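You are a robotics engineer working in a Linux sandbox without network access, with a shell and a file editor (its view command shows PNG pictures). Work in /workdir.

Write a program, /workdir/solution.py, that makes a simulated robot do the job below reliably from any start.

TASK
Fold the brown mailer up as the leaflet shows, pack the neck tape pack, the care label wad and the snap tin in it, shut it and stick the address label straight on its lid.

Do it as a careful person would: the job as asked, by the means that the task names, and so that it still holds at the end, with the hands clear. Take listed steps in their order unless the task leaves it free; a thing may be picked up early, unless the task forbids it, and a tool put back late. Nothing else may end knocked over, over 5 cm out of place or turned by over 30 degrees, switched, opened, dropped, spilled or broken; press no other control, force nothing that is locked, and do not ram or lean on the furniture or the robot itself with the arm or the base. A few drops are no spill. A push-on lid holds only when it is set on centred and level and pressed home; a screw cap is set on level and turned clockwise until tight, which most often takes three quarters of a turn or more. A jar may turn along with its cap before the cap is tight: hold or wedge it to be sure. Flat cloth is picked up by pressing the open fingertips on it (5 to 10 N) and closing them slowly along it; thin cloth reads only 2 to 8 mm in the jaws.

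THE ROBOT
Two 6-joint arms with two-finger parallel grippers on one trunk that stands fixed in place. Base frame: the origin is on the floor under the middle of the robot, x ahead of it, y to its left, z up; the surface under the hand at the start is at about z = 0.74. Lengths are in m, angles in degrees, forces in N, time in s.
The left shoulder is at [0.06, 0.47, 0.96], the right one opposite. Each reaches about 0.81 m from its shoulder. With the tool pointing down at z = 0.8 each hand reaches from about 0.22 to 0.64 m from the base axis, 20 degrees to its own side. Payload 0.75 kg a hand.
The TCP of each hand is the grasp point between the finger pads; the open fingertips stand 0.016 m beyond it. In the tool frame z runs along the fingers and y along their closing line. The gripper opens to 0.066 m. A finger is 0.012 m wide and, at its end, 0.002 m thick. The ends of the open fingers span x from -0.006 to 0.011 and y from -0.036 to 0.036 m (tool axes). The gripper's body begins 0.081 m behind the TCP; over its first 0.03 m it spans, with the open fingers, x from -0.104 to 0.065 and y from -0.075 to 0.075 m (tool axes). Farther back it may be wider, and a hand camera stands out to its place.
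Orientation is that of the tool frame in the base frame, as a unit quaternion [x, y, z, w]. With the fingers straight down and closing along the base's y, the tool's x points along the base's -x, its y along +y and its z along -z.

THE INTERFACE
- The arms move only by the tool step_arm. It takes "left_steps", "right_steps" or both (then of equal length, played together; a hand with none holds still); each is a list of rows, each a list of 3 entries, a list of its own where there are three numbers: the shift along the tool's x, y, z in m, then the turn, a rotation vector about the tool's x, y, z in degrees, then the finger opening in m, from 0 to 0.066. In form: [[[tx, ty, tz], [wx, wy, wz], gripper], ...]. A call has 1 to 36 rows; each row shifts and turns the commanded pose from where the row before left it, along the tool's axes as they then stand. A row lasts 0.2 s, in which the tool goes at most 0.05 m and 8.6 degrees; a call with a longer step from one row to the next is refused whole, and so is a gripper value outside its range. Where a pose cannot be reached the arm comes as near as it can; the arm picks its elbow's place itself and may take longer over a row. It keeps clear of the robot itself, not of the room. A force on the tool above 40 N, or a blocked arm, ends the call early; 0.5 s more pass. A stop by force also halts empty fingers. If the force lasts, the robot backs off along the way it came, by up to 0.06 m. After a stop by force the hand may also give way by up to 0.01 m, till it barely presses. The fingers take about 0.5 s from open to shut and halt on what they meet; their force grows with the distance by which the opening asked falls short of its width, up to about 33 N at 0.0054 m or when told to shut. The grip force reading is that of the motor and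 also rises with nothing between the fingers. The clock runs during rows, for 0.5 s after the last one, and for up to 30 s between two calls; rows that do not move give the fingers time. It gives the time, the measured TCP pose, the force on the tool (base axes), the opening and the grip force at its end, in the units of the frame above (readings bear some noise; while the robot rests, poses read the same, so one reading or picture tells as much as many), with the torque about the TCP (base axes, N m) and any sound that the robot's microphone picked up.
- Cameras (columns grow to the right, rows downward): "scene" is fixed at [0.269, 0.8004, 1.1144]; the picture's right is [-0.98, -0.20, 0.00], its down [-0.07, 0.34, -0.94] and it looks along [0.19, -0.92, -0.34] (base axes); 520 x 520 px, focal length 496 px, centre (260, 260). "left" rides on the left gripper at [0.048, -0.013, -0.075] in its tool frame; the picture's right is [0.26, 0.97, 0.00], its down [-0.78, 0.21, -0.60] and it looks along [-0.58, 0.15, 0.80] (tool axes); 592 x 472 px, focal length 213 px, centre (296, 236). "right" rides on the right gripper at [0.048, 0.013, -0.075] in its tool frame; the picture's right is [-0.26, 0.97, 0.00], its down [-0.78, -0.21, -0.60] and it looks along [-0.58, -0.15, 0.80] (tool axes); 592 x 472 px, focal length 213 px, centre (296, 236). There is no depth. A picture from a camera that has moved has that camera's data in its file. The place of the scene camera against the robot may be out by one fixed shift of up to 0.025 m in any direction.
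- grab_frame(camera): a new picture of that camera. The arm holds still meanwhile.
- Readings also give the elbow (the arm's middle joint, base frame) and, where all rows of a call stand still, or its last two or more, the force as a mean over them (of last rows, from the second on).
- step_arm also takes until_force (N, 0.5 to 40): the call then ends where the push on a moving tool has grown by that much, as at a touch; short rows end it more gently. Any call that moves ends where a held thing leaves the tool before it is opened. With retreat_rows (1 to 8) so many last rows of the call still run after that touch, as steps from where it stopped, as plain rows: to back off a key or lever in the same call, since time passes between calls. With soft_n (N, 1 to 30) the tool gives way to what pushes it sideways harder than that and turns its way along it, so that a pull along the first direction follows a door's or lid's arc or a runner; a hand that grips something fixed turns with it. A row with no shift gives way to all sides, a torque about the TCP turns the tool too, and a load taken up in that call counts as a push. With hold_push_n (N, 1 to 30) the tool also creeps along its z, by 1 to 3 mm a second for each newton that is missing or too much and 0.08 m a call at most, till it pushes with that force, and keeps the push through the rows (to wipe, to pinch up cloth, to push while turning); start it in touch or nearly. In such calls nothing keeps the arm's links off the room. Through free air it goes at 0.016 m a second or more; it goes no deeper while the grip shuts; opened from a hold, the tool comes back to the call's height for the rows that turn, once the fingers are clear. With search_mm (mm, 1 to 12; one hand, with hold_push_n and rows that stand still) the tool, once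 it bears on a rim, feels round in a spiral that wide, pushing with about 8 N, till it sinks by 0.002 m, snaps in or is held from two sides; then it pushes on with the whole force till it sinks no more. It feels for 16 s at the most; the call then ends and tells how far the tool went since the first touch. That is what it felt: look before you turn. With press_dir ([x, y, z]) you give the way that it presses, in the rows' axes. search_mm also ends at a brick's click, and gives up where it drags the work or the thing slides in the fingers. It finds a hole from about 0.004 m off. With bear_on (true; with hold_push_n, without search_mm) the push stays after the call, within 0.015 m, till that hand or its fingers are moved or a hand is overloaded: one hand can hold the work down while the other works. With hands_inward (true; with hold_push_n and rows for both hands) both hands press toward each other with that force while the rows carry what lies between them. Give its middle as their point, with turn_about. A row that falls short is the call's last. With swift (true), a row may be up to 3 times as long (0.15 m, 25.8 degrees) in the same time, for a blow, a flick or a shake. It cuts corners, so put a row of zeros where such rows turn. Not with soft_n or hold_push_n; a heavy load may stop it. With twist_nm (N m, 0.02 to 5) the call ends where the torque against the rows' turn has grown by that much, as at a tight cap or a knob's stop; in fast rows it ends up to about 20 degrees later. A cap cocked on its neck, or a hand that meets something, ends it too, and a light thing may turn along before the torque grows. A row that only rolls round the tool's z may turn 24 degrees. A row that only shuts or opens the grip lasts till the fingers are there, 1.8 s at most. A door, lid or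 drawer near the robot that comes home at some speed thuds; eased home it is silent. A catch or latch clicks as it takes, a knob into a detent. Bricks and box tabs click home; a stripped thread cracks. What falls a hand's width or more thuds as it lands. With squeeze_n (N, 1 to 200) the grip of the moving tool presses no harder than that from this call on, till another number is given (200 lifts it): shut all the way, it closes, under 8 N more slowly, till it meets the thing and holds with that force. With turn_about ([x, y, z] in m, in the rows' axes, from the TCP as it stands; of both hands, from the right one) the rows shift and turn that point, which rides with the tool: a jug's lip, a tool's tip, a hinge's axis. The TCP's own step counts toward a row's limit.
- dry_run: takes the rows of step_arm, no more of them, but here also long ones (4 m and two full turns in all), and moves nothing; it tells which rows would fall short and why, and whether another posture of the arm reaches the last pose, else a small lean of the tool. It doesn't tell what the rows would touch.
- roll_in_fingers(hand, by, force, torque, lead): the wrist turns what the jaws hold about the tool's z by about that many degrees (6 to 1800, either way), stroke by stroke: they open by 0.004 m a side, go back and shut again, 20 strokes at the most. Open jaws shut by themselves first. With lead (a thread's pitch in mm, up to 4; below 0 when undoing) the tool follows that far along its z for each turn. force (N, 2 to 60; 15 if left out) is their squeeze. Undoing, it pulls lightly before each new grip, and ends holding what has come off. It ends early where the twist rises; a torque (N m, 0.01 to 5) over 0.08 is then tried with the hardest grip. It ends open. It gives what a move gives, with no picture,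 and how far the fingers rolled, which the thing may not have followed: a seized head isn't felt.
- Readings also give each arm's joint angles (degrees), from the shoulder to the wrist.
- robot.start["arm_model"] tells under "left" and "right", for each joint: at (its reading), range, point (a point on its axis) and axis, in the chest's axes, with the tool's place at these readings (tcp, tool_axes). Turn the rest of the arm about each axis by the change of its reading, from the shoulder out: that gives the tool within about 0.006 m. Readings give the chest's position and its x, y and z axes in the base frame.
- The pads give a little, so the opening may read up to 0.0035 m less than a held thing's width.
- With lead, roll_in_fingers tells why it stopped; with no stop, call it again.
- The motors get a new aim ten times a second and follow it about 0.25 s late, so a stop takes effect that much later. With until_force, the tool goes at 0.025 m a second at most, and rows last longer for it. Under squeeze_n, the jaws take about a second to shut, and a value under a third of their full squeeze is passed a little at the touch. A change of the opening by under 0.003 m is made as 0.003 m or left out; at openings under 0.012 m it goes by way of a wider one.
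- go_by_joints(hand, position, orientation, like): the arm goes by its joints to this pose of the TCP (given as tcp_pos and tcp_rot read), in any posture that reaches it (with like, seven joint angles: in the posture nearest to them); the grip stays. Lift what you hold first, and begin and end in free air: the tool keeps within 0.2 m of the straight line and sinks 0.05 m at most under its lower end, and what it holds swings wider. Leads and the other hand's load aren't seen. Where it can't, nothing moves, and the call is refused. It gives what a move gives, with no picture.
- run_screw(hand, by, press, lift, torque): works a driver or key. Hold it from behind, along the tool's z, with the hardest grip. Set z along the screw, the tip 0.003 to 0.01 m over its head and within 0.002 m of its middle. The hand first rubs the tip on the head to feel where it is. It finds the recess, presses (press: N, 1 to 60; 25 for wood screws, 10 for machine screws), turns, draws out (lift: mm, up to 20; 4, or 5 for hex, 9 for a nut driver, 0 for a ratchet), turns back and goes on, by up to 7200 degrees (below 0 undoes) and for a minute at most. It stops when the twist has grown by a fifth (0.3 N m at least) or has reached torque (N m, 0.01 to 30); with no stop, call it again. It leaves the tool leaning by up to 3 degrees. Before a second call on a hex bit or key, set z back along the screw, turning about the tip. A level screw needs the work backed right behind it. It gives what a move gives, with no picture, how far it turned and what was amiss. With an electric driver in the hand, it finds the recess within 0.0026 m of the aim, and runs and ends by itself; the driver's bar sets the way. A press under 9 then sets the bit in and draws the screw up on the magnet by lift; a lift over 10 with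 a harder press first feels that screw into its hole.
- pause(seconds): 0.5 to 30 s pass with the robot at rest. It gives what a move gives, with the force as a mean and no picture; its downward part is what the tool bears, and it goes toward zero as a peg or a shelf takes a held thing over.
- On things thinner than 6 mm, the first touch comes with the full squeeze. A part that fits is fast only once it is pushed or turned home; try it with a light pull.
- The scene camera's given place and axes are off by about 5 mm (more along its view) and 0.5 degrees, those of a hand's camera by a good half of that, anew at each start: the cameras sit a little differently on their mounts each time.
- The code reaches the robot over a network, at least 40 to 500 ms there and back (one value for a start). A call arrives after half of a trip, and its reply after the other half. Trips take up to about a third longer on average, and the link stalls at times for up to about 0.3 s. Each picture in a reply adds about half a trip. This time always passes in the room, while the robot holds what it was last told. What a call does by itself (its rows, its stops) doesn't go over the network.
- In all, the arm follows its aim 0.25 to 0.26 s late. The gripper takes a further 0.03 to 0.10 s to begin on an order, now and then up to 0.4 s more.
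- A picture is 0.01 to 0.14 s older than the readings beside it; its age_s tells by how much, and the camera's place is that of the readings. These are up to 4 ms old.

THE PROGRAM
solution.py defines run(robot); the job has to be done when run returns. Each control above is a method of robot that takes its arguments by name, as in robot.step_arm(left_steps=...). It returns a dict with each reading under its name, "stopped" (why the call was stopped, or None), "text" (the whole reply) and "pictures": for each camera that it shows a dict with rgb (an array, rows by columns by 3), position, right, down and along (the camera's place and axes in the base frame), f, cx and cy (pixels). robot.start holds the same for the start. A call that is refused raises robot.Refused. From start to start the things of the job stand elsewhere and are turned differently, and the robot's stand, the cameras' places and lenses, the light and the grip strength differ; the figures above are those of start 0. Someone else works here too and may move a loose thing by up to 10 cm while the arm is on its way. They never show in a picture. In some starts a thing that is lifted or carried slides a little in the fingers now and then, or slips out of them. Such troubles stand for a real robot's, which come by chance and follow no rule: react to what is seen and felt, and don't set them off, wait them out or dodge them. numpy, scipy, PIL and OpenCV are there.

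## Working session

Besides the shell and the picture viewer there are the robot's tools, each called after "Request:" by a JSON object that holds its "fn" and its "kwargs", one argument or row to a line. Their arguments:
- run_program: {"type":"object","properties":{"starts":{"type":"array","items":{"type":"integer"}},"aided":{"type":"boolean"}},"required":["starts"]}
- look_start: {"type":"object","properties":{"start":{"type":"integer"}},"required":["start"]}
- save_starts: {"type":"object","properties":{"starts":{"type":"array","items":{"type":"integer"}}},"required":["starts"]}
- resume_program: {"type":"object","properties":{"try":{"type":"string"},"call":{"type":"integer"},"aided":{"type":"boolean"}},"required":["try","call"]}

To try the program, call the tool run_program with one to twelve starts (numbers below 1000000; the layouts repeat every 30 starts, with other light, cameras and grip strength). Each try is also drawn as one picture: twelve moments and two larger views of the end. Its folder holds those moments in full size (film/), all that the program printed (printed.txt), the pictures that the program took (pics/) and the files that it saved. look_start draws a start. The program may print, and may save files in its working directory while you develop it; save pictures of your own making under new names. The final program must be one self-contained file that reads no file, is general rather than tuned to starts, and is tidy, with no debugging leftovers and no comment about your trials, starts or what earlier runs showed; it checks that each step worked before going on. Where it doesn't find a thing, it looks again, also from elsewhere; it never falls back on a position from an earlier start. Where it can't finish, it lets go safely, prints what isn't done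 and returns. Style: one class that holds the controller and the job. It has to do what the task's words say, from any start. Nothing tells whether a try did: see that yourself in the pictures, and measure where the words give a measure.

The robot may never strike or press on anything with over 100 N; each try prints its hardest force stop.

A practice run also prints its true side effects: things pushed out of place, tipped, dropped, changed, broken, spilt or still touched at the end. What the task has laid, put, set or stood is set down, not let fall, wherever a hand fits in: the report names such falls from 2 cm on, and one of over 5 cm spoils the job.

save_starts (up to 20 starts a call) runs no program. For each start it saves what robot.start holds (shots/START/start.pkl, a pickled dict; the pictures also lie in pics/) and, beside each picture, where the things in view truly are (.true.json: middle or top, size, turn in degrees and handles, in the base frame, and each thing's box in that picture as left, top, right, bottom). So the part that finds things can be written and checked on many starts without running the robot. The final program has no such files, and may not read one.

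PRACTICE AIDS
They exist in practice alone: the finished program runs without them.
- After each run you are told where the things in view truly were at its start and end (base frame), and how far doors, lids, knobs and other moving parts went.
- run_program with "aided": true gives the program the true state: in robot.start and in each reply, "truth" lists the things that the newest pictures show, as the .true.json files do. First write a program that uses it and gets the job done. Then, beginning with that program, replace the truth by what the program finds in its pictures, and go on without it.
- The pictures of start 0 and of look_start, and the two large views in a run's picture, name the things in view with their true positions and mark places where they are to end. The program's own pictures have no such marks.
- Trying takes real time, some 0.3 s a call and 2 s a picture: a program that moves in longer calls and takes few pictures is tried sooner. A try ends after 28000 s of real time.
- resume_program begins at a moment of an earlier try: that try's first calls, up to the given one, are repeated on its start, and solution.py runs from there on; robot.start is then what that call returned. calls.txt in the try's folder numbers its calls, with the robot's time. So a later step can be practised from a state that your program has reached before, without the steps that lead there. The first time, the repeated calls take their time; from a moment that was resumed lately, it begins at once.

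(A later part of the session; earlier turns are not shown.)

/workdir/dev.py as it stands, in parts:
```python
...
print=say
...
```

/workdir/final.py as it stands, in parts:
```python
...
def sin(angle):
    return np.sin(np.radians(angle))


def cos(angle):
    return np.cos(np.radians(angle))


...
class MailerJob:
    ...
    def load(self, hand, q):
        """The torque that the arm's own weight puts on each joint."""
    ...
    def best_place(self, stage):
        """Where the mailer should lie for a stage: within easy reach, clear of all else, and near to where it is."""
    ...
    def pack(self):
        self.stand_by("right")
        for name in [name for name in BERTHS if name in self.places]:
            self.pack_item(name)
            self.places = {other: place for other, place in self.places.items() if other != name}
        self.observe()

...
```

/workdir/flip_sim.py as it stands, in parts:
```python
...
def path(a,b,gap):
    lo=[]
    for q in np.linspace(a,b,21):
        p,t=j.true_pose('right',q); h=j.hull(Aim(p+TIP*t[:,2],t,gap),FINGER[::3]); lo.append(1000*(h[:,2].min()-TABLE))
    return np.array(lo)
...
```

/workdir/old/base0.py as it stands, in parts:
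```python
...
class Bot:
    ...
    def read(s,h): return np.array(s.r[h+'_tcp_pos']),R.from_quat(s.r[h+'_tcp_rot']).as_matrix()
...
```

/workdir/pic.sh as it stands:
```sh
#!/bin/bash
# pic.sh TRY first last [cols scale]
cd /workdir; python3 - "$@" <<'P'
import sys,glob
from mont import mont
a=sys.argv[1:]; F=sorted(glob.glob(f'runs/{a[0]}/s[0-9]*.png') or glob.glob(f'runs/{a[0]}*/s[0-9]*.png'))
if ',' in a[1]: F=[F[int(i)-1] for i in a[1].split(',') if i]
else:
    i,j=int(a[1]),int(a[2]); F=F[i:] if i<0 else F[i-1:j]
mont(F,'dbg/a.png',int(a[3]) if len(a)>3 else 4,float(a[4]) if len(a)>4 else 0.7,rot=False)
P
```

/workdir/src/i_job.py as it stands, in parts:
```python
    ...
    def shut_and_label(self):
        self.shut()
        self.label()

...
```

View /workdir/dbg/a.png

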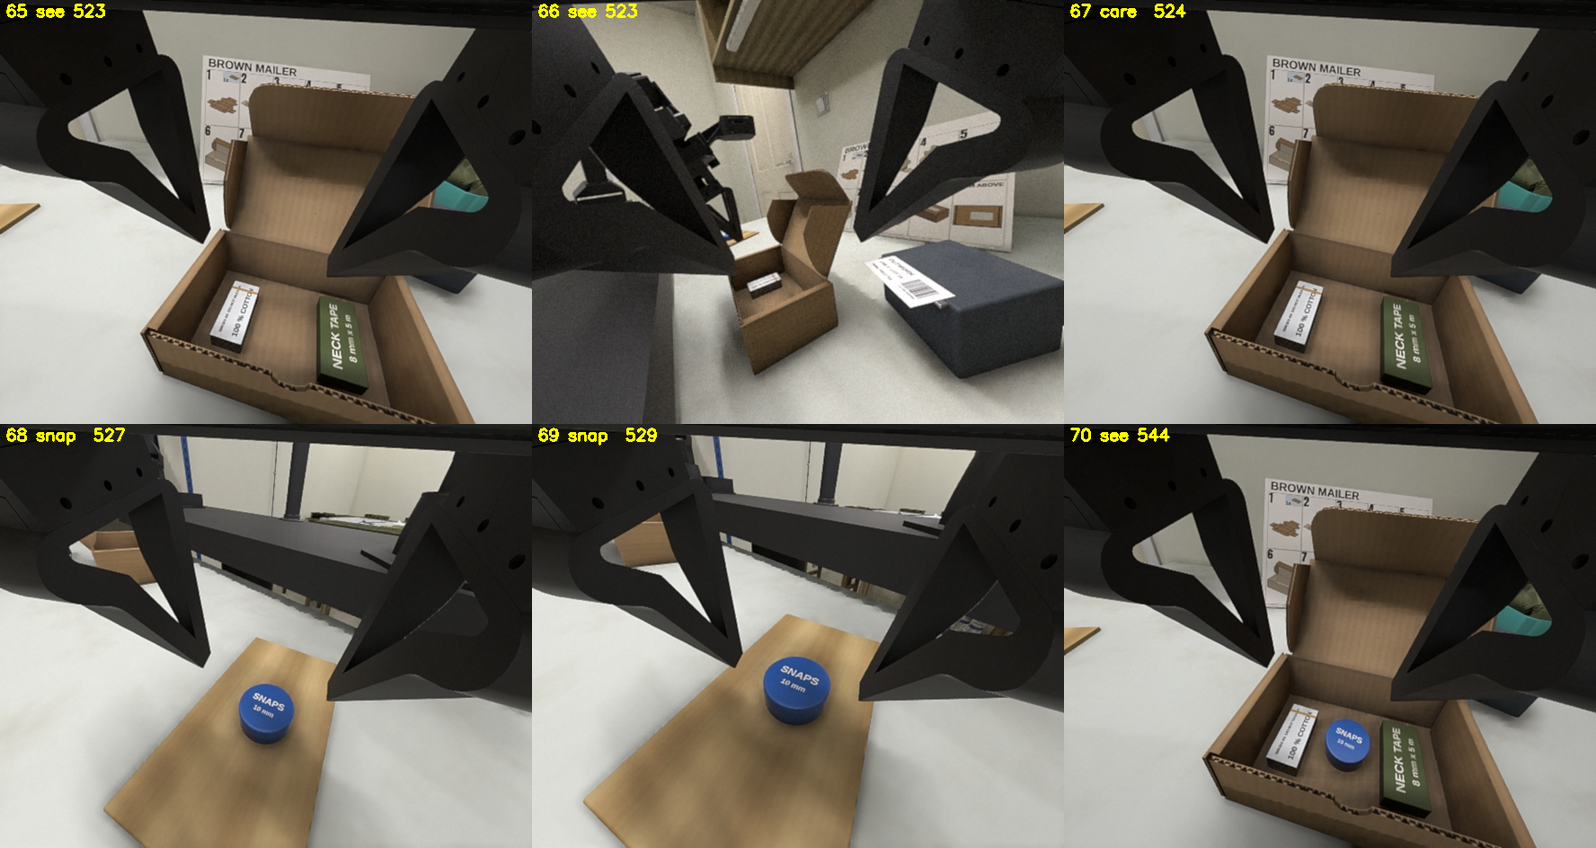

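```bash
cd /workdir; ./pic.sh 112_start74 73,74,75,76,77,78 0 3 0.9; python3 - <<'P'
import pickle,glob
for n in (549,561,583,616):
    v,box,ang,T=pickle.load(open(f'/workdir/runs/112_start74/view{n}.pkl','rb'))
    import numpy as np
    m=T['brown mailer']; y=np.radians(m['yaw']+90); R=np.array([[np.cos(y),np.sin(y)],[-np.sin(y),np.cos(y)]])
    for k in ('neck tape pack','care label wad','snap tin'):
        t=T[k]; print(n,k,t['n'],np.round(1000*R@(np.array(t['centre'][:2])-m['centre'][:2])),t['centre'][2],round((t['yaw']-m['yaw']-90+90)%180-90),t['tilt'])
P
sed -n '/^550 /,/^562 /p' runs/112_start74/trace.txt | cut -c1-200; grep -n "def shift" -A75 src/e_fold.py
```

```text
549 neck tape pack 549 [  3. -46.] 0.751 0 0
549 care label wad 549 [ 0. 57.] 0.752 -3 0
549 snap tin 549 [6. 6.] 0.752 79 0
561 neck tape pack 561 [  3. -50.] 0.751 -3 0
561 care label wad 561 [ 0. 64.] 0.752 -4 0
561 snap tin 561 [7. 9.] 0.752 77 0
583 neck tape pack 583 [  4. -49.] 0.751 -4 0
583 care label wad 583 [ 3. 65.] 0.752 -5 0
583 snap tin 583 [9. 9.] 0.752 77 0
616 neck tape pack 616 [  4. -50.] 0.751 -4 0
616 care label wad 616 [ 2. 63.] 0.752 -5 0
616 snap tin 616 [9. 8.] 0.752 77 0
550 t1147 retire>travel rx12 [  57.3 -325.8  238.6] F[-6 -2 -4] g65.9 
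551 t1150 draw_by_wall>travel lx10 [-54.4  12.7  96.2] F[-4  9  0] g39.8 
552 t1151 shift>draw_by_wall lx5 [-54.8  -1.8  50. ] F[-4  9  2] g39.8 
553 t1152 pinch>grip lx2 [-54.6  -3.8  49.8] F[-1  3  3] g2.4 
554 t1157 draw_by_wall>slide lx18 [-56.7  -3.2  49. ] F[ 2 -8 -1] g2.4 
555 t1158 draw_by_wall>leave_wall lx1 [-56.6  -3.   48.9] F[ 3 -7 -3] g2.4 
556 t1159 leave_wall>grip lx2 [-55.5  -2.4  49. ] F[ 3 -5 -3] g34.4 
557 t1160 draw_by_wall>leave_wall lx4 [-55.   22.6 114.9] F[-1 -2 -5] g34.4 
558 t1163 stand_by>travel lx10 [-22.  191.1 169.7] F[ 7 -3 -1] g65.9 
559 t1166 stand_by>travel rx12 [ -20.  -189.4  172.1] F[2 0 4] g65.9 
562 t1169 stand_by>travel lx2 [-22.9 190.1 170.1] F[-6  0 -1] g65.9 
52:    def shift(self, goal):
53-        """Slides the mailer to a new place, and looks where it has got to."""
54-        self.say("shift", self.box * (1000, 1000, 1), goal * (1000, 1000, 1), "bow", (self.way_to(goal)[7] - (self.box + goal) / 2) * (1000, 1000, 1))  #D
55-        if self.angles["front"] < 45:
56-            self.drag_blank(self.way_to(goal))
57-        else:
58-            self.draw_by_wall(self.way_to(goal))
59-        self.observe()
60-
61-    def easiest(self, hand, aims, way):
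62-        """The aim in the box frame that suits the hand best, with the mailer here and along its way."""
63-        scores = [self.comfort(hand, *(self.placed(aim, SIDE[hand], box) for box in (self.box, *way[::-8]))) for aim in aims]
64-        best = int(np.argmax(np.minimum(scores, 18)))
65-        return scores[best], hand, aims[best]
66-
67-    def drag_blank(self, way):
68-        """Slides the flat blank under the fingertips of both hands."""
69-        aims = [pose((u, v, 3), facing(heading, lean)) for v in (130, 78) for u in (0, 35, -35)
70-                for heading in (-50, -70, -30) for lean in (20, 30)]
71-        paths = {}
72-        for hand in HANDS:
73-            hold = self.press_on(hand, self.easiest(hand, aims, way)[2], 10)
74-            path = [self.placed(hold, SIDE[hand], box) for box in (self.box, *way[1::2])]
75-            paths[hand] = [pushing(b, *2.7 * unit(b.p - a.p)[:2], -10) for a, b in zip(path, path[1:])]
76-        self.move(paths, speed=0.05, spin=12, free=False, wait=2, gently=True)
77-        self.box = way[-1]
78-        self.let_up(*HANDS)
79-
80-    def draw_by_wall(self, way):
81-        """Slides the mailer by its standing front wall."""
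82-        aims = [self.riding(pose((-102, v, 1.5), pointing((cos(lean), -sin(lean), 0), np.array([0, 1.0, 0])), 40),
83-                            "front", self.angles) for v in (0, 20, 40) for lean in (15, 25, 35)]
84-        _, hand, hold = max((self.easiest(hand, aims, way) for hand in HANDS), key=lambda choice: choice[0])
85-        self.retire(OTHER[hand])
86-        self.reach(hand, drawn_back(hold, 0.05))
87-        self.play(hand, hold, speed=0.06)
88-        self.pinch(hand, "front wall")
89-        self.slide([hand], way)
90-        self.leave_wall(hand)
91-
92-    def pry(self, hand, flap, u, edge, hinge, turn):
93-        """Sets the outer fingertip on the table beside a flap, pushes into its edge and swings it up till it stays ajar."""
94-        def at(v, w, inward=0.0, down=0.0, slope=0.0):
95-            return pose((u, v, w), turn, 40, (0, -inward * cos(slope), -inward * sin(slope) - down), finger=1)
96-
97-        def arc(angle, inward=9.0, down=0.0, radius=edge - hinge - 1.2):
98-            return at(hinge + radius * cos(angle), table + radius * sin(angle), inward, down, angle)
99-
100-        for beside in (3, 4, 5, 3, 6):
101-            self.reach(hand, at(edge + 7, 45))
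102-            self.check(self.glance([hand], radii=(10, 6, 3, 2)), "the mailer is not where it was")
103-            self.play(hand, at(edge + beside, 7), speed=0.06)
104-            self.settle(hand)
105-            self.play(hand, at(edge + beside, 2), at(edge + beside, 2, down=6), speed=0.02, free=False, wait=1)
106-            tip, axes = self.tip(hand)
107-            table = 1000 * (tip[2] + SIDE[hand] * axes[2, 1] * 0.02 - TABLE)
108-            self.play(hand, arc(0, 6, 6.5), arc(0, 8, 3), arc(0), speed=0.02, free=False, gently=True)
109-            self.play(hand, arc(3), *map(arc, np.linspace(10, 62, 6)), speed=0.05, free=False)
110-            self.play(hand, arc(57, 0, 0, edge - hinge + 20), speed=0.05, free=False)
111-            self.angles[flap] = 20
112-            self.glance([hand], {flap: (20, 20)})
113-            if self.angles[flap] > 10:
114-                return
115-        raise Setback(f"the {flap} flap did not lift")
116-
117-    def crease(self, hand, press, reached, angle):
118-        """Bears down on a wall ever harder till it lies at the angle, and gives the crease time to set."""
119-        for force in np.arange(9, 28, 1.5):
120-            self.play(hand, press(min(angle, 128 + 1.8 * force), force), speed=0.03, free=False, wait=4)
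121-            self.say("crease", force, reached(), self.force(hand))  #D
122-            if reached() > angle - 1.5 or np.linalg.norm(self.reading[f"{hand}_wrist_force"]) > 32:
123-                break
124-        self.play(hand, press(angle, force / 2), speed=0.03, free=False)
125-        self.wait(10)
126-
127-    # ---------------------------------------------------------------- front and back walls
```

View /workdir/dbg/a.png

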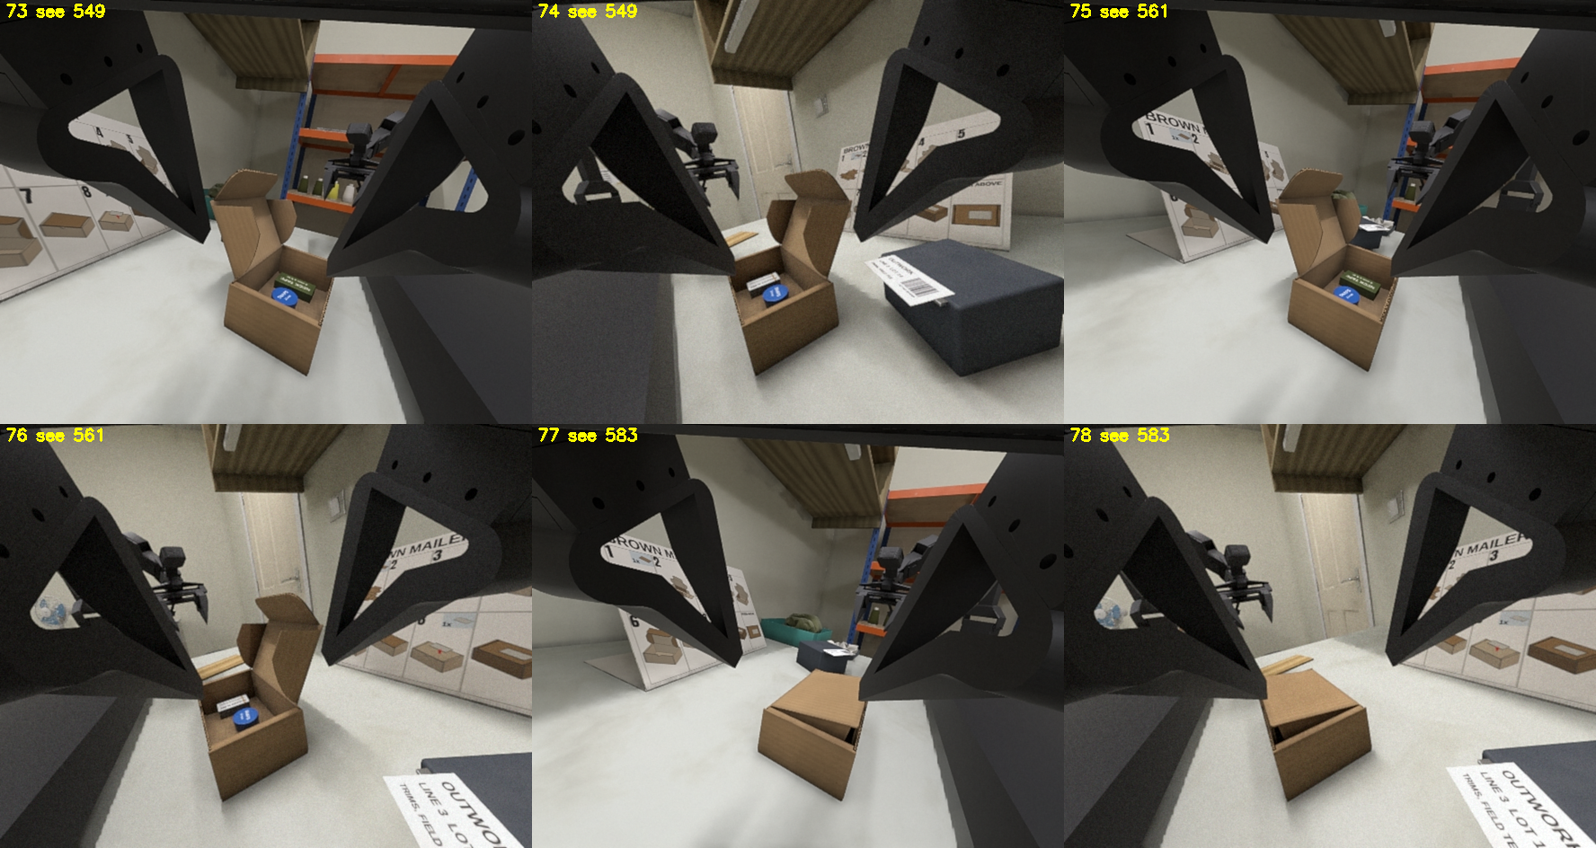

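```bash
cd /workdir; cat > items.py <<'P'
import pickle,glob,re,sys,numpy as np
for d in sorted(glob.glob('/workdir/runs/1[01]*_start*/')):
    if int(d.split('/')[-2][:3])<int(sys.argv[1]): continue
    try: o=open(d+'out.txt').read()
    except: continue
    m=re.search(r'MARK wings call (\d+)',o); p=re.search(r'MARK packed call (\d+)',o)
    if not p: continue
    N=int(p[1]); after=o[p.end():]; sh=re.findall(r'shift \[(.*?)\] \[(.*?)\]',after.split('STAGE')[0])
    line=d.split('/')[-2]+' '
    fs=sorted((int(re.search(r'view(\d+)',f)[1]),f) for f in glob.glob(d+'view*.pkl'))
    out=[]
    for n,f in fs:
        if n<N-60 or n>N+45: continue
        v,box,ang,T=pickle.load(open(f,'rb'))
        mm=T['brown mailer']; y=np.radians(mm['yaw']+90); R=np.array([[np.cos(y),np.sin(y)],[-np.sin(y),np.cos(y)]])
        r=[]
        for k in ('neck tape pack','snap tin','care label wad'):
            t=T.get(k); q=t and 1000*R@(np.array(t['centre'][:2])-mm['centre'][:2])
            r.append(f"{q[1]:.0f}" if t and abs(q[1])<90 and t['n']==n else '.')
        if r!=['.']*3: out.append(('*' if n==N else '')+'/'.join(r))
    print(line,'  '.join(out),'  SHIFT' if sh else '',sh[:1] and np.round(np.array(sh[0][1].split(),float)-np.array(sh[0][0].split(),float)))
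P
python3 items.py 106
```

```text
106_start0  *-45/9/59  -44/10/59   SHIFT [ 7. 43.  5.]
106_start1  *-45/7/55  -45/7/55   SHIFT [65.  5.  0.]
106_start12  *-49/6/56  -50/6/57   SHIFT [-0. 20.  1.]
106_start13  *-47/6/55  -47/7/56   SHIFT [-11.  22.   5.]
106_start14  *-46/4/54  -48/5/55   SHIFT [ 33. 123.  34.]
106_start17  *-48/4/54  -49/6/56   SHIFT [15. 44. 10.]
106_start5  *-49/4/53  -49/4/54   SHIFT [-17.  24.   5.]
106_start6  *-45/10/57  ./9/56  []
106_start7  *-49/2/50  -49/2/50   SHIFT [-12.  20.  10.]
106_start8  *-48/4/53  ./5/54  []
108_start32  *-48/6/55  -48/7/56   SHIFT [19. 59.  5.]
108_start33  *-46/7/56  -45/8/56   SHIFT [ 0. 24.  4.]
108_start34  *-46/7/56  -46/7/56   SHIFT [ 1. 31.  5.]
108_start36  *-44/7/55  ./7/55  []
108_start39  *-48/3/52  ./4/53  []
108_start40  *-45/9/58  -46/8/57   SHIFT [-2. 30. 12.]
108_start41  *-43/9/57  -43/10/58   SHIFT [40. 24. -0.]
108_start45  *-49/4/58  ./4/58  []
108_start46  *-46/6/54  -47/5/53   SHIFT [ 9. 19.  9.]
108_start47  *-33/16/65  -34/18/67   SHIFT [30. 79. 16.]
108_start48  *-46/6/54  -46/6/54   SHIFT [ 7. -1. 10.]
108_start49  *-49/4/53  -49/4/54   SHIFT [-5. 34.  6.]
110_start47  -44/./.  -44/./53  -47/5/54  *-47/5/54  -49/8/58   SHIFT [23. 67. 10.]
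111_start47  -52/./61  -53/./49  -53/6/54  *-53/6/54  []
112_start60  -43/./.  -44/./51  -47/6/54  *-47/6/54  -48/5/54  -48/5/54  -48/5/54   SHIFT [19. 43. 10.]
112_start61  -47/./.  -47/./52  -47/5/54  *-47/5/54  -47/5/54  -47/5/54  []
112_start63  -44/./.  -44/./54  -46/5/55  *-46/5/55  -46/6/56  -46/7/57  -46/7/57   SHIFT [-5. 53.  6.]
112_start64  -42/./.  -42/./53  -47/7/54  *-47/7/54  -47/6/55  -48/6/55  -48/6/55   SHIFT [54.  4.  5.]
112_start65  -46/./.  -46/./50  -49/3/52  *-49/3/52  -48/4/53  -48/4/53  -48/4/53   SHIFT [-10.  27.   6.]
112_start67  -45/./.  -45/./52  -47/6/56  *-47/6/56  -47/7/57  -47/6/57  -47/6/57   SHIFT [-13.  13.  10.]
112_start69  -47/./.  -46/./52  -49/3/52  *-49/3/52  -49/3/53  -50/5/54  -50/5/54   SHIFT [28. 64.  9.]
112_start70  -47/./.  -46/./54  -47/5/55  *-47/5/55  -48/5/55  -47/6/56  -47/6/56   SHIFT [-8. 28. 10.]
112_start74  -46/./.  -45/./51  -46/6/57  *-46/6/57  -50/9/64  -49/9/65  -49/9/65   SHIFT [33. 91. 13.]
112_start76  -44/./.  -44/./51  -47/4/58  *-47/4/58  -47/4/58  -47/5/57  -47/5/57   SHIFT [ 7. 18.  9.]
112_start77  -42/./.  -42/./52  -44/6/54  *-44/6/54  -45/6/55  -44/7/55  -44/7/55   SHIFT [24. 42. 10.]
```

```bash
cd /workdir; sed -n 1,25p src/b2_room.py; sed -n 40,160p src/b2_room.py; cat sim_place.py | head -40
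```

```text
    # ---------------------------------------------------------------- clearances

    def placed(self, aim, side, box=None):
        """An aim in the room, from one in the box frame that is written for work on the left side."""
        box, mirror = self.box if box is None else box, np.diag([1, side, 1])
        return moved(Aim(mirror @ aim.p, mirror @ aim.turn @ mirror, aim.gap, mirror @ aim.push), rz(box[2]), (*box[:2], TABLE))

    def play(self, hand, *aims, **options):
        """Takes a hand through aims in the box frame; they are written for the left hand and mirrored for the right."""
        return self.move({hand: [self.placed(aim, SIDE[hand]) for aim in aims]}, **options)

    def play_both(self, left, right, **options):
        return self.move({h: [self.placed(aim, SIDE[h]) for aim in aims] for h, aims in zip(HANDS, (left, right))},
                         **options)

    def press_on(self, hand, aim, force=14, above=0.06):
        """Brings the fingers down on card at the aim's height and leaves them pressing. Returns the aim that they press at."""
        aim = shifted(aim, UP * (aim.p[2] - self.hull(aim, FINGER)[:, 2].min()))
        self.reach(hand, drawn_back(aim, above))
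        self.play(hand, shifted(aim, UP * 0.004), speed=0.08)
        self.play(hand, pushing(aim, 0, 0, -force), speed=0.02, free=False, wait=1)
        self.relax(hand)
        return pushing(aim, 0, 0, -force)

    def hull(aim, fingers=FINGER[FINGER[:, 2] < -0.025], body=GRIPPER_BODY):
        """Points on the gripper's hull, all but the ends of the fingers."""
        fingers = fingers + (0, aim.gap / 2, 0)
        return aim.p + np.vstack([fingers, fingers * (1, -1, 1), body]) @ aim.turn.T

    def card_points(self, angles, box=None):
        """Points all over the mailer when it is folded so."""
        return self.place_points(self.folded(angles, box), *self.face)

    def map_room(self):
        """Notes how far each place over the table is from the things that stand on it."""
        blocks = [(place, np.add(THINGS[name].size, (0, 0, 1000 * self.ground(name, place)))) for name, place in self.places.items()]
        if "label" in self.places:
            label = self.places["label"]
            blocks.append((label + rz(label[2])[:, 1] * FEEDER_BEHIND, FEEDER))
        x, y, z = (MAP_CORNER[i] + MAP_CELL * np.arange(MAP_CELLS[i]) for i in range(3))
        spots = np.stack(np.meshgrid(x, y, indexing="ij"), -1)
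        heights = np.where(spots[..., 0] < PLINTH[0], PLINTH[1], 0.0)
        heights[(spots[..., 0] > LEAFLET[0]) & (abs(spots[..., 1]) < LEAFLET[1])] = np.inf
        heights[(spots[..., 0] > SUNDRIES[0]) & (spots[..., 1] < SUNDRIES[1])] = SUNDRIES[2]
        for place, size in blocks:
            inside = np.all(abs((spots - place[:2]) @ rz(place[2])[:2, :2]) < np.array(size[:2]) / 2000 + MAP_CELL / 2, -1)
            heights[inside] = np.maximum(heights[inside], TABLE + size[2] / 1000 + MAP_CELL / 2)
        free = z > heights[..., None]
        self.distances = (distance_transform_edt(free) - distance_transform_edt(~free)) * MAP_CELL

    def clearance(self, points):
        """How far these points are from the things around the mailer; less than nothing inside them."""
        return map_coordinates(self.distances, np.moveaxis((points - MAP_CORNER) / MAP_CELL, -1, 0), order=1, mode="nearest")

    def comfort(self, hand, *aims):
        """The least margin that the arm has at these aims: degrees for its joints, millimetres for its gripper."""
        return min(min(self.ease(hand, aim.p, aim.turn), 1000 * self.clearance(self.hull(aim)).min()) for aim in aims)

    def rehearse(self, stage):
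        """Goes through a stage in thought. Gives the hands' aims in the box frame, and those at things elsewhere."""
        double, back = copy.copy(self), rz(-self.box[2])
        double.box, double.angles, double.rehearsal, double.elsewhere = np.zeros(3), dict(self.angles), [], []
        double.way_back = {}
        double.aim = {h: moved(aim, back, -back @ (*self.box[:2], 0)) for h, aim in self.aim.items()}
        stage(double)
        return double.rehearsal, double.elsewhere

    def best_place(self, stage):
        """Where the mailer should lie for a stage: within easy reach, clear of all else, and near to where it is."""
        (aims, elsewhere), whole = self.rehearse(stage), self.card_points(self.angles, np.zeros(3))
        grid = np.meshgrid(np.arange(0.26, 0.401, 0.01), np.arange(-0.16, 0.261, 0.02), np.arange(-45, 46, 5))
        places = np.vstack([self.box, np.stack(grid, -1).reshape(-1, 3)])
        card = thinned(whole)
        margins = {"card": 1000 * self.clearance(spread_out(card, places)).min(1)}
        keep = margins["card"] >= min(0, margins["card"][0])
        places, margins["card"] = places[keep], margins["card"][keep]
        ways = [self.clearance(spread_out(card, self.box + t * (places - self.box))).min(1) for t in (0.2, 0.4, 0.6, 0.8)]
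        margins["way"] = 1000 * np.min(ways, 0) + max(12, 12 - margins["card"][0])
        if elsewhere:
            gripper = cKDTree(np.vstack([self.hull(aim, FINGER[::3]) for aim in elsewhere]))
            spare = gripper.query(spread_out(thinned(whole, 0.025, np.inf), places), distance_upper_bound=0.06)[0]
            margins["spare"] = 1000 * spare.min(1, initial=0.06) - 20
        for hand in {hand for hand, _ in aims}:
            own = [aim for h, aim in aims if h == hand]
            hull = thinned(np.vstack([self.hull(aim, FINGER[::3]) for aim in own]))
            margins[f"{hand} room"] = 1000 * self.clearance(spread_out(hull, places)).min(1, initial=0.1)
            turns = Rotation.from_euler("z", places[:, 2:], degrees=True).as_matrix()[:, None] @ [aim.turn for aim in own]
            tips = spread_out(np.array([aim.p for aim in own]), places)
            margins[f"{hand} ease"] = self.ease(hand, tips.reshape(-1, 3), turns.reshape(-1, 3, 3)).reshape(len(places), -1).min(1)
        cost = np.exp(-np.array(list(margins.values())) / 6).sum(0) + np.linalg.norm((places - self.box) * (1, 1, 0.003), axis=1)
        best = np.argmin(cost + 0.25 * (np.arange(len(cost)) > 0))
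        self.margins = {k: int(v[best]) for k, v in margins.items()}  #D
        return places[best] if best else self.box

    def way_to(self, goal):
        """Places for the mailer to slide through to a goal, in a bow if it would else brush something."""
        card, t = thinned(self.card_points(self.angles, np.zeros(3)), 0.006), np.linspace(0, 1, 17)[1:, None]

        def way(bow):
            return self.box + t * (goal - self.box) + np.sqrt(4 * t * (1 - t)) * bow * (0.001, 0.001, 0.5)

        def cost(bow):
            return np.exp(-self.clearance(spread_out(card, way(bow))).min(1) / 0.005).mean() + np.linalg.norm(bow) / 400

        return way(min(map(np.array, product((0, -10, 10, -20, 20), repeat=3)), key=cost))

    def travel(self, hand, goal, speed=0.24, wait=0):
        """Goes to an aim in free air by turning the joints, swerving toward the resting place as far as needed."""
        if self.rehearsal is not None:
            self.aim[hand] = goal
            return self.move({hand: goal})
        if hand in self.adrift:
            with suppress(self.robot.Refused):
                self.pin_command(hand, *self.command[hand], self.planned[hand])
        rest = self.rest_aim(hand)
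        if self.planned[hand][4] < 0:
            self.jump(hand, rest.p, rest.turn)
        first, last, home = self.planned[hand], *(self.joints_for(hand, aim.p, aim.turn) for aim in (goal, rest))
        self.check(last is not None, f"the {hand} hand cannot reach {np.round(goal.p, 3)}")
        things = cKDTree(np.vstack([self.card_points(self.angles, self.box), self.hull(self.aim[OTHER[hand]])]))

        def room(aim):
            hull = self.hull(aim, FINGER[::3])
            return min(things.query(hull, distance_upper_bound=0.04)[0].min(), self.clearance(hull).min() + 0.005,
                       hull[:, 2].min() - TABLE, 0.03)

        routes = []
        for pull in (0.0, 0.2, 0.4, 0.7, 1.0):
            corners = [first, *(q + pull * (home - q) * (1, 1, 1, 1, 1, 0.5) for q in (first, last)), last]
            aims = []
            for a, b in zip(corners, corners[1:]):
                for q in np.linspace(a, b, int(np.ceil(max(abs(b - a) / (4, 4, 5, 7, 7, 7.5)))) + 1)[1:]:
                    p, turn = self.true_pose(hand, q)
                    aims.append(Aim(p + TIP * turn[:, 2], turn, goal.gap))
            routes.append((min(map(room, aims + [goal])), -pull, aims + [goal]))
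            if routes[-1][0] > min(room(goal), room(self.aim[hand])) - 0.003:
                break
        return self.move({hand: max(routes, key=lambda route: route[:2])[2]}, speed=speed, spin=42, wait=wait)

    def reach(self, hand, aim, **options):
        return self.travel(hand, self.placed(aim, SIDE[hand]), **options)
import sys,glob,numpy as np
from off import load
from lay import things
from multiprocessing import Pool
ST=[('raise_walls',),('fold_ear','left','back'),('fold_ear','left','front'),('fold_ear','right','back'),('fold_ear','right','front'),('roll_left_wall',),('begin_right_wall',),('finish_right_wall',),('fold_lid_flaps','left'),('fold_lid_flaps','right'),('pack',),('shut_and_label',)]
def one(s):
    g,j=load('/workdir/runs/106_start5/cal.pkl'); mc=g['methodcaller']; T=things(s); m=T['brown mailer']
    j.errors={h:0*e for h,e in j.errors.items()}
    j.box=np.array([*m['centre'][:2],m['yaw']+90.]); j.places={}
    for n,k in (('label','address label'),('board','trim board'))+tuple((n,n) for n in g['BERTHS']):
        t=T.get(k) or T['snap tin']; j.places[n]=np.array([*t['centre'][:2],g['wrap'](t['yaw']+(90 if n=='label' else 0)+0,180)-(90 if n=='label' else 0)])
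    j.places['label'][2]=g['wrap'](T['address label']['yaw']+90,180)+90 if 0 else j.places['label'][2]
    y=T['address label']['yaw']; j.places['label'][2]=g['wrap'](y+90,180)-90
    j.map_room(); o=[]
    for st in ST:
        for _ in range(3):
            b=j.best_place(mc(*st))
            if b is j.box: break
            way=j.way_to(b) if hasattr(j,'way_to') else [b]
            P=np.vstack([np.linspace(a,c,12) for a,c in zip([j.box]+list(way),way)])
            def cl(p):
                c=j.card_points(j.angles,p); c=c[c[:,0]>0.2]; return 1000*j.clearance(c).min()
            c=[cl(p) for p in P]
            if min(c)<min(c[0],0)-1: o.append(f'{"".join(w[0] for w in "_".join(st).split("_"))}:way{min(c):.0f}(from {c[0]:.0f})')
            j.box=b
        k,v=min(j.margins.items(),key=lambda m:m[1])
        if v<3: o.append(f'{"".join(w[0] for w in "_".join(st).split("_"))}:{k}={v}')
        j.rehearsal=[]; j.elsewhere=[]; mc(*st)(j); j.rehearsal=None
    return f'{s}: '+' '.join(o)
if __name__=='__main__':
    for l in Pool(2).imap(one,[int(a) for a in sys.argv[1:]] or range(20)): print(l,flush=True)
```

```bash
cd /workdir; nproc; cat > t_comb.py <<'P'
import sys,glob,os,numpy as np
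from off import load
from multiprocessing import Pool
def one(d):
    g,j=load(d+'wings.pkl'); mc=g['methodcaller']; b0=j.box.copy(); o=d.split('/')[-2]+f' {b0*(1000,1000,1)}'
    def both(s): s.pack(); s.shut_and_label()
    for tag,st in (('pack',mc('pack')),('shut',mc('shut_and_label')),('both',both)):
        j.box=b0.copy()
        for _ in range(3):
            b=j.best_place(st)
            if b is j.box: break
            j.box=b
        o+=f" | {tag} {np.round(j.box*(1000,1000,1)).astype(int)} {min(j.margins.items(),key=lambda m:m[1])}"
    return o
if __name__=='__main__':
    D=[d for d in sorted(glob.glob('/workdir/runs/112_*/')+glob.glob('/workdir/runs/108_*/')) if os.path.exists(d+'wings.pkl')]
    for l in Pool(2).imap(one,D): print(l,flush=True)
P
time python3 t_comb.py
```

```text
2
108_start32 [359.   41.4  -0.1] | pack [330   0   0] ('left ease', 16) | shut [350  60   5] ('left ease', 19) | both [320  20   5] ('left room', 14)
108_start33 [357.7  58.3   0.9] | pack [358  58   1] ('left ease', 15) | shut [360  80   5] ('right ease', 18) | both [360  80  10] ('left ease', 15)
108_start34 [347.9  30.5  -0.1] | pack [348  31   0] ('right ease', 19) | shut [350  60   5] ('right ease', 19) | both [360  60  10] ('left ease', 18)
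108_start36 [279.4  66.4   6.5] | pack [320  40   5] ('left ease', 17) | shut [350  60   5] ('left ease', 17) | both [340  40   5] ('left ease', 16)
108_start39 [311.8  98.8   4.1] | pack [312  99   4] ('left ease', 10) | shut [312  99   4] ('left room', 14) | both [312  99   4] ('left ease', 10)
108_start40 [360.4  34.1  -1.9] | pack [360  34  -2] ('right ease', 19) | shut [360  60  10] ('left ease', 20) | both [360  60  10] ('left ease', 20)
108_start41 [286.5  97.6   1.2] | pack [340  60  10] ('left ease', 17) | shut [360  80   5] ('right ease', 19) | both [370  80  10] ('left ease', 17)
108_start45 [285.6  72.1   0.9] | pack [320  40   5] ('left ease', 20) | shut [350  80   5] ('left ease', 20) | both [350  60   5] ('left ease', 18)
108_start46 [360.7  41.5   1.2] | pack [361  42   1] ('spare', 13) | shut [370  60  10] ('left ease', 18) | both [340  40   5] ('left ease', 17)
108_start47 [365.3  35.8   0.3] | pack [365  36   0] ('right ease', 19) | shut [390 100  10] ('right ease', 19) | both [390 100  10] ('left ease', 15)
108_start48 [342.3  62.4  -5.5] | pack [342  62  -6] ('right ease', 10) | shut [350  60   5] ('right ease', 20) | both [350  60   5] ('left ease', 19)
108_start49 [373.1  27.    4.5] | pack [373  27   5] ('left ease', 17) | shut [370  60  10] ('left ease', 18) | both [370  60  10] ('left ease', 18)
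112_start60 [381.1  36.4  -0.4] | pack [330   0   0] ('left ease', 17) | shut [370  60  10] ('left ease', 18) | both [310  20   5] ('left room', 14)
112_start61 [303.7  36.    0.3] | pack [304  36   0] ('right ease', 14) | shut [304  36   0] ('right ease', 13) | both [304  36   0] ('right ease', 13)
112_start63 [363.6  29.4  -0.5] | pack [364  29  -1] ('left ease', 19) | shut [360  80   5] ('right ease', 18) | both [360  80  10] ('left ease', 15)
112_start64 [293.9  58.5  -0.6] | pack [294  58  -1] ('right ease', 10) | shut [350  60   5] ('right ease', 19) | both [360  60  10] ('left ease', 18)
112_start65 [359.9  33.8  -0.7] | pack [360  34  -1] ('right ease', 20) | shut [350  60   5] ('right ease', 20) | both [370  60  10] ('left ease', 18)
112_start67 [352.2  27.8  -5. ] | pack [352  28  -5] ('right ease', 15) | shut [340  40   5] ('left ease', 17) | both [320  20   5] ('left room', 14)
112_start69 [310.8 -21.1  -3.8] | pack [311 -21  -4] ('left ease', 15) | shut [340  40   5] ('left ease', 17) | both [340  40   5] ('left ease', 17)
112_start70 [366.5  34.5   0.6] | pack [366  35   1] ('left ease', 19) | shut [360  60  10] ('left ease', 20) | both [360  60  10] ('left ease', 20)
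112_start74 [316.1 -29.9  -7.8] | pack [316 -30  -8] ('left ease', 14) | shut [350  60   5] ('left ease', 19) | both [340  40   5] ('left ease', 16)
112_start76 [361.6  41.3   0.7] | pack [362  41   1] ('left ease', 19) | shut [350  60   5] ('right ease', 19) | both [340  40   5] ('left ease', 16)
112_start77 [365.6  58.4   0.2] | pack [366  58   0] ('right ease', 16) | shut [390 100  10] ('right ease', 19) | both [380 100  10] ('left ease', 15)
real	2m4.068s
user	3m32.818s
sys	0m18.886s
```

```bash
cd /workdir; grep -n "MARK packed" -A48 runs/112_start69/out.txt | cut -c1-250; grep -h "drawn l" runs/112_*/out.txt runs/108_*/out.txt runs/106_*/out.txt| sed 's/.* r\[/r[/' | tr '\n' ';' ; echo; sed -n '/^551 /,/^566 /p' runs/112_start69/trace.txt | cut -c1-160
```

```text
200:MARK packed call 538 t 1241.3
201-    shift [312.4 -23.6  -3.9] [340.  40.   5.] bow [0. 0. 0.]
202-    pinch front wall 2.4
203-[550] see box [0.339, 0.039, 0.741] 4 t0 F=90? B=90? L=-30? T=62? lfe=90 lbe=90? rfe=90 rbe=90? lo=90 lt=89 li=90 ro=90 rt=81 ri=98 lw=95 rw=94 | l[-22.8 190.9 170. ] F[ 6 -3 -1] r[ -19.9 -192.1  168.6] F[2 0 4]
204-      fit 0.93 [340.6  40.1   4.7] {}
205-    STAGE 'shut_and_label') [340.6  40.1   4.7] ('left ease', 17)
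206-[561] drawn l[  0.8  35.3 124.9] F[ 8 -8  0] r[ 10.  -93.2  64.1] F[-1  0 17]
207-[562] over l[  9.2  34.8 183.9] F[-7  8 -2] r[ 10.  -93.3  64.1] F[-1  0 17]
208-[563] shutting l[-22.   34.  116.6] F[1 0 6] r[  9.8 -93.2  64.1] F[ 0 -1 17]
209-    aim [-20.   34.  118.9] 0.06252852594498941 0.0631
210-[564] shutting l[-17.5  34.4  99.1] F[  4 -10   0] r[  4.4 -99.3  48. ] F[1 1 2]
211-    aim [-16.2  34.  101.4] 0.042897298448241805 0.043
212-[565] shutting l[-22.1  37.6  77.5] F[ 1 -2  4] r[  4.1 -99.7  47.5] F[1 1 2]
213-    aim [-24.  34.  84.] 0.04517409844385854 0.0437
214-[566] shutting l[-38.7  35.2  69.6] F[-4  7  2] r[   3.7 -100.1   47. ] F[2 0 2]
215-    aim [-40.2  34.   73.4] 0.062 0.0619
216-[567] shutting l[-39.8  35.   70.1] F[ 1 -3 22] r[   3.5 -100.4   46.2] F[0 0 2]
217-    aim [-41.8  34.   66. ] 0.062 0.0619
218-[575] see box [0.351, 0.041, 0.741] 4 t0 F=91? B=91? L=50? T=49? lfe=90 lbe=90? rfe=90 rbe=90? lo=90 lt=89 li=90 ro=90 rt=81 ri=98 lw=95 rw=94 | l[-35.4 189.  170.1] F[ 6 -2 -1] r[ -28.6 -191.5  168.9] F[ 7  4 -2]
219-      fit 0.79 [352.1  41.2   3.9] {'lid': 52.4, 'tuck': 94.8, 'left wing': 84.6, 'right wing': 88.8}
220-    SETBACK the lid did not stay shut
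221-[583] see box [0.351, 0.041, 0.741] 4 t0 F=91? B=91? L=50? T=49? lfe=90 lbe=90? rfe=90 rbe=90? lo=90 lt=89 li=90 ro=90 rt=81 ri=98 lw=95 rw=94 | l[-19.1 187.9 171. ] F[-6  2  0] r[ -17.4 -190.8  170.6] F[-6 -3  0]
222-      fit 0.79 [352.2  41.3   3.8] {'lid': 52.6, 'tuck': 47.0}
223-    STAGE 'shut_and_label') [352.2  41.3   3.8] ('left ease', 20)
224-[591] drawn l[ -1.9  33.3 125. ] F[ 1 -2 -3] r[ 11.4 -92.   64.4] F[ 4  0 18]
225-[592] over l[ 11.4  35.4 192.7] F[-8  9 -2] r[ 11.4 -92.2  64.4] F[ 2  0 17]
226-[593] shutting l[-22.2  36.2 113.8] F[1 0 5] r[ 11.2 -92.4  64.6] F[ 3  1 17]
227-    aim [-20.   34.  118.9] 0.06252852594498941 0.0629
228-[594] shutting l[-16.   37.6  95. ] F[ 3 -7 -1] r[  5.2 -98.9  47.4] F[1 1 1]
229-    aim [-16.2  34.  101.4] 0.042897298448241805 0.0434
230-[595] shutting l[-23.1  37.5  77.1] F[ 0 -2  4] r[  4.5 -99.2  46.4] F[1 1 2]
231-    aim [-24.  34.  84.] 0.04517409844385854 0.0434
232-[596] shutting l[-39.1  35.2  69.9] F[-4  8  2] r[  4.4 -99.3  46.2] F[1 0 4]
233-    aim [-40.2  34.   73.4] 0.062 0.0624
234-[597] shutting l[-40.   35.4  70. ] F[-4  1 20] r[  3.9 -99.   46.1] F[-1  0  6]
235-    aim [-41.8  34.   66. ] 0.062 0.0624
236-[605] see box [0.368, 0.043, 0.741] 0 t0 F=91? B=91? L=52? T=49? lfe=90 lbe=90? rfe=90 rbe=90? lo=90 lt=89 li=90 ro=90 rt=81 ri=98 lw=95 rw=94 | l[-47.6 186.4 170.8] F[ 6 -2 -2] r[ -23.1 -191.9  171.3] F[ 6  5 -2]
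237-      fit 1.03 [369.1  43.4   0.3] {'lid': 54.0, 'tuck': 99.8, 'left wing': 87.5, 'right wing': 90.5}
238-    SETBACK the lid did not stay shut
239-[613] see box [0.368, 0.043, 0.741] 0 t0 F=91? B=91? L=52? T=49? lfe=90 lbe=90? rfe=90 rbe=90? lo=90 lt=89 li=90 ro=90 rt=81 ri=98 lw=95 rw=94 | l[-20.7 184.5 169.9] F[-6  1  0] r[ -21.9 -194.1  170.3] F[ 3  1 -2]
240-      fit 1.1 [369.6  47.1   0.5] {'lid': 55.7, 'tuck': 43.4}
241-    STAGE 'shut_and_label') [369.6  47.1   0.5] ('right ease', 19)
242-[624] drawn l[ -1.7  32.5 124.2] F[-2  3 -3] r[ 11.2 -90.6  67.2] F[ 0  2 17]
243-[625] over l[ 11.4  33.  192.7] F[-9  8 -3] r[ 11.2 -90.7  67. ] F[ 2  2 16]
244-[626] shutting l[-20.4  35.2 113.9] F[ 1 -1  4] r[ 11.2 -90.7  67. ] F[ 0  2 17]
245-    aim [-20.   34.  118.9] 0.06252852594498941 0.0629
246-[627] shutting l[-17.5  37.   96.8] F[ 2 -6 -1] r[ 11.8 -91.4  67. ] F[ 1  1 17]
247-    aim [-16.2  34.  101.4] 0.042897298448241805 0.0434
248-[628] shutting l[-23.   36.1  78.2] F[-4  2  8] r[ 11.9 -91.5  66.9] F[ 1  1 17]
r[ 12.2 -91.   66.7] F[ 1  3 17];r[ 11.3 -89.5  67.2] F[ 2  3 16];r[ 10.5 -89.3  67.4] F[ 0  2 15];r[ 11.3 -89.9  66.8] F[ 0  1 15];r[ 10.4 -90.4  67.8] F[ 3  5 17];r[ 11.8 -89.8  67.6] F[-2  1 18];r[ 10.  -93.2  64.1] F[-1  0 17];r[ 11.4 -92.   64.4] F[ 4  0 18];r[ 11.2 -90.6  67.2] F[ 0  2 17];r[ 12.5 -91.5  66.1] F[ 2  2 16];r[ 10.5 -90.4  67.4] F[ 3  6 16];r[ 11.3 -90.6  66.7] F[ 3  3 17];r[ 11.6 -91.5  66.9] F[ 2  4 16];r[ 11.3 -90.6  66.8] F[ 0  3 18];r[ 11.1 -92.3  66.7] F[ 2  4 16];r[ 12.2 -89.6  67.9] F[-1  0 15];
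551 t1272 stand_by>travel lx2 [-20.1 189.2 169.2] F[-6  2  1] g66.0 
552 t1276 pin_wall>travel rx13 [  10.5 -120.2  104.7] F[-6 -6  2] g0.0 
553 t1278 shut>pin_wall rx4 [ 12.9 -90.9  71.5] F[-4 -5  2] g0.0 
554 t1279 pin_wall>settle rx2 [ 11.1 -89.5  71. ] F[-4 -3  0] g0.0 
555 t1280 pin_wall>settle rx2 [ 11.1 -89.1  71.6] F[-1  0 -4] g0.0 
556 t1281 pin_wall>settle rx2 [  8.6 -91.3  68.9] F[ 6  7 -4] g0.0 
557 t1283 shut>pin_wall rx6 [ 10.5 -92.9  64.5] F[ 1  1 25] g0.0 
558 t1284 pin_wall>relax rx1 [ 10.5 -93.4  64.6] F[ 0  0 18] g0.0 
559 t1290 shut_lid>travel lx24 [134.2  42.  222.7] F[-13  11  -5] g20.4 
560 t1292 shut>shut_lid lx6 [134.4  35.4 138.1] F[ 4 -1  4] g20.4 
561 t1298 shut>shut_lid lx28 [  0.8  35.3 124.9] F[ 8 -8  0] g20.2 
562 t1301 shut>shut_lid lx9 [  9.2  34.8 183.9] F[-7  8 -2] g66.0 
563 t1304 shut>shut_lid lx13 [-22.   34.  116.6] F[1 0 6] g63.1 
564 t1306 shut>shut_lid lx7 [-17.5  34.4  99.1] F[  4 -10   0] g43.0 
565 t1308 shut>shut_lid lx6 [-22.1  37.6  77.5] F[ 1 -2  4] g43.7 
566 t1310 shut>shut_lid lx6 [-38.7  35.2  69.6] F[-4  7  2] g61.9 
```

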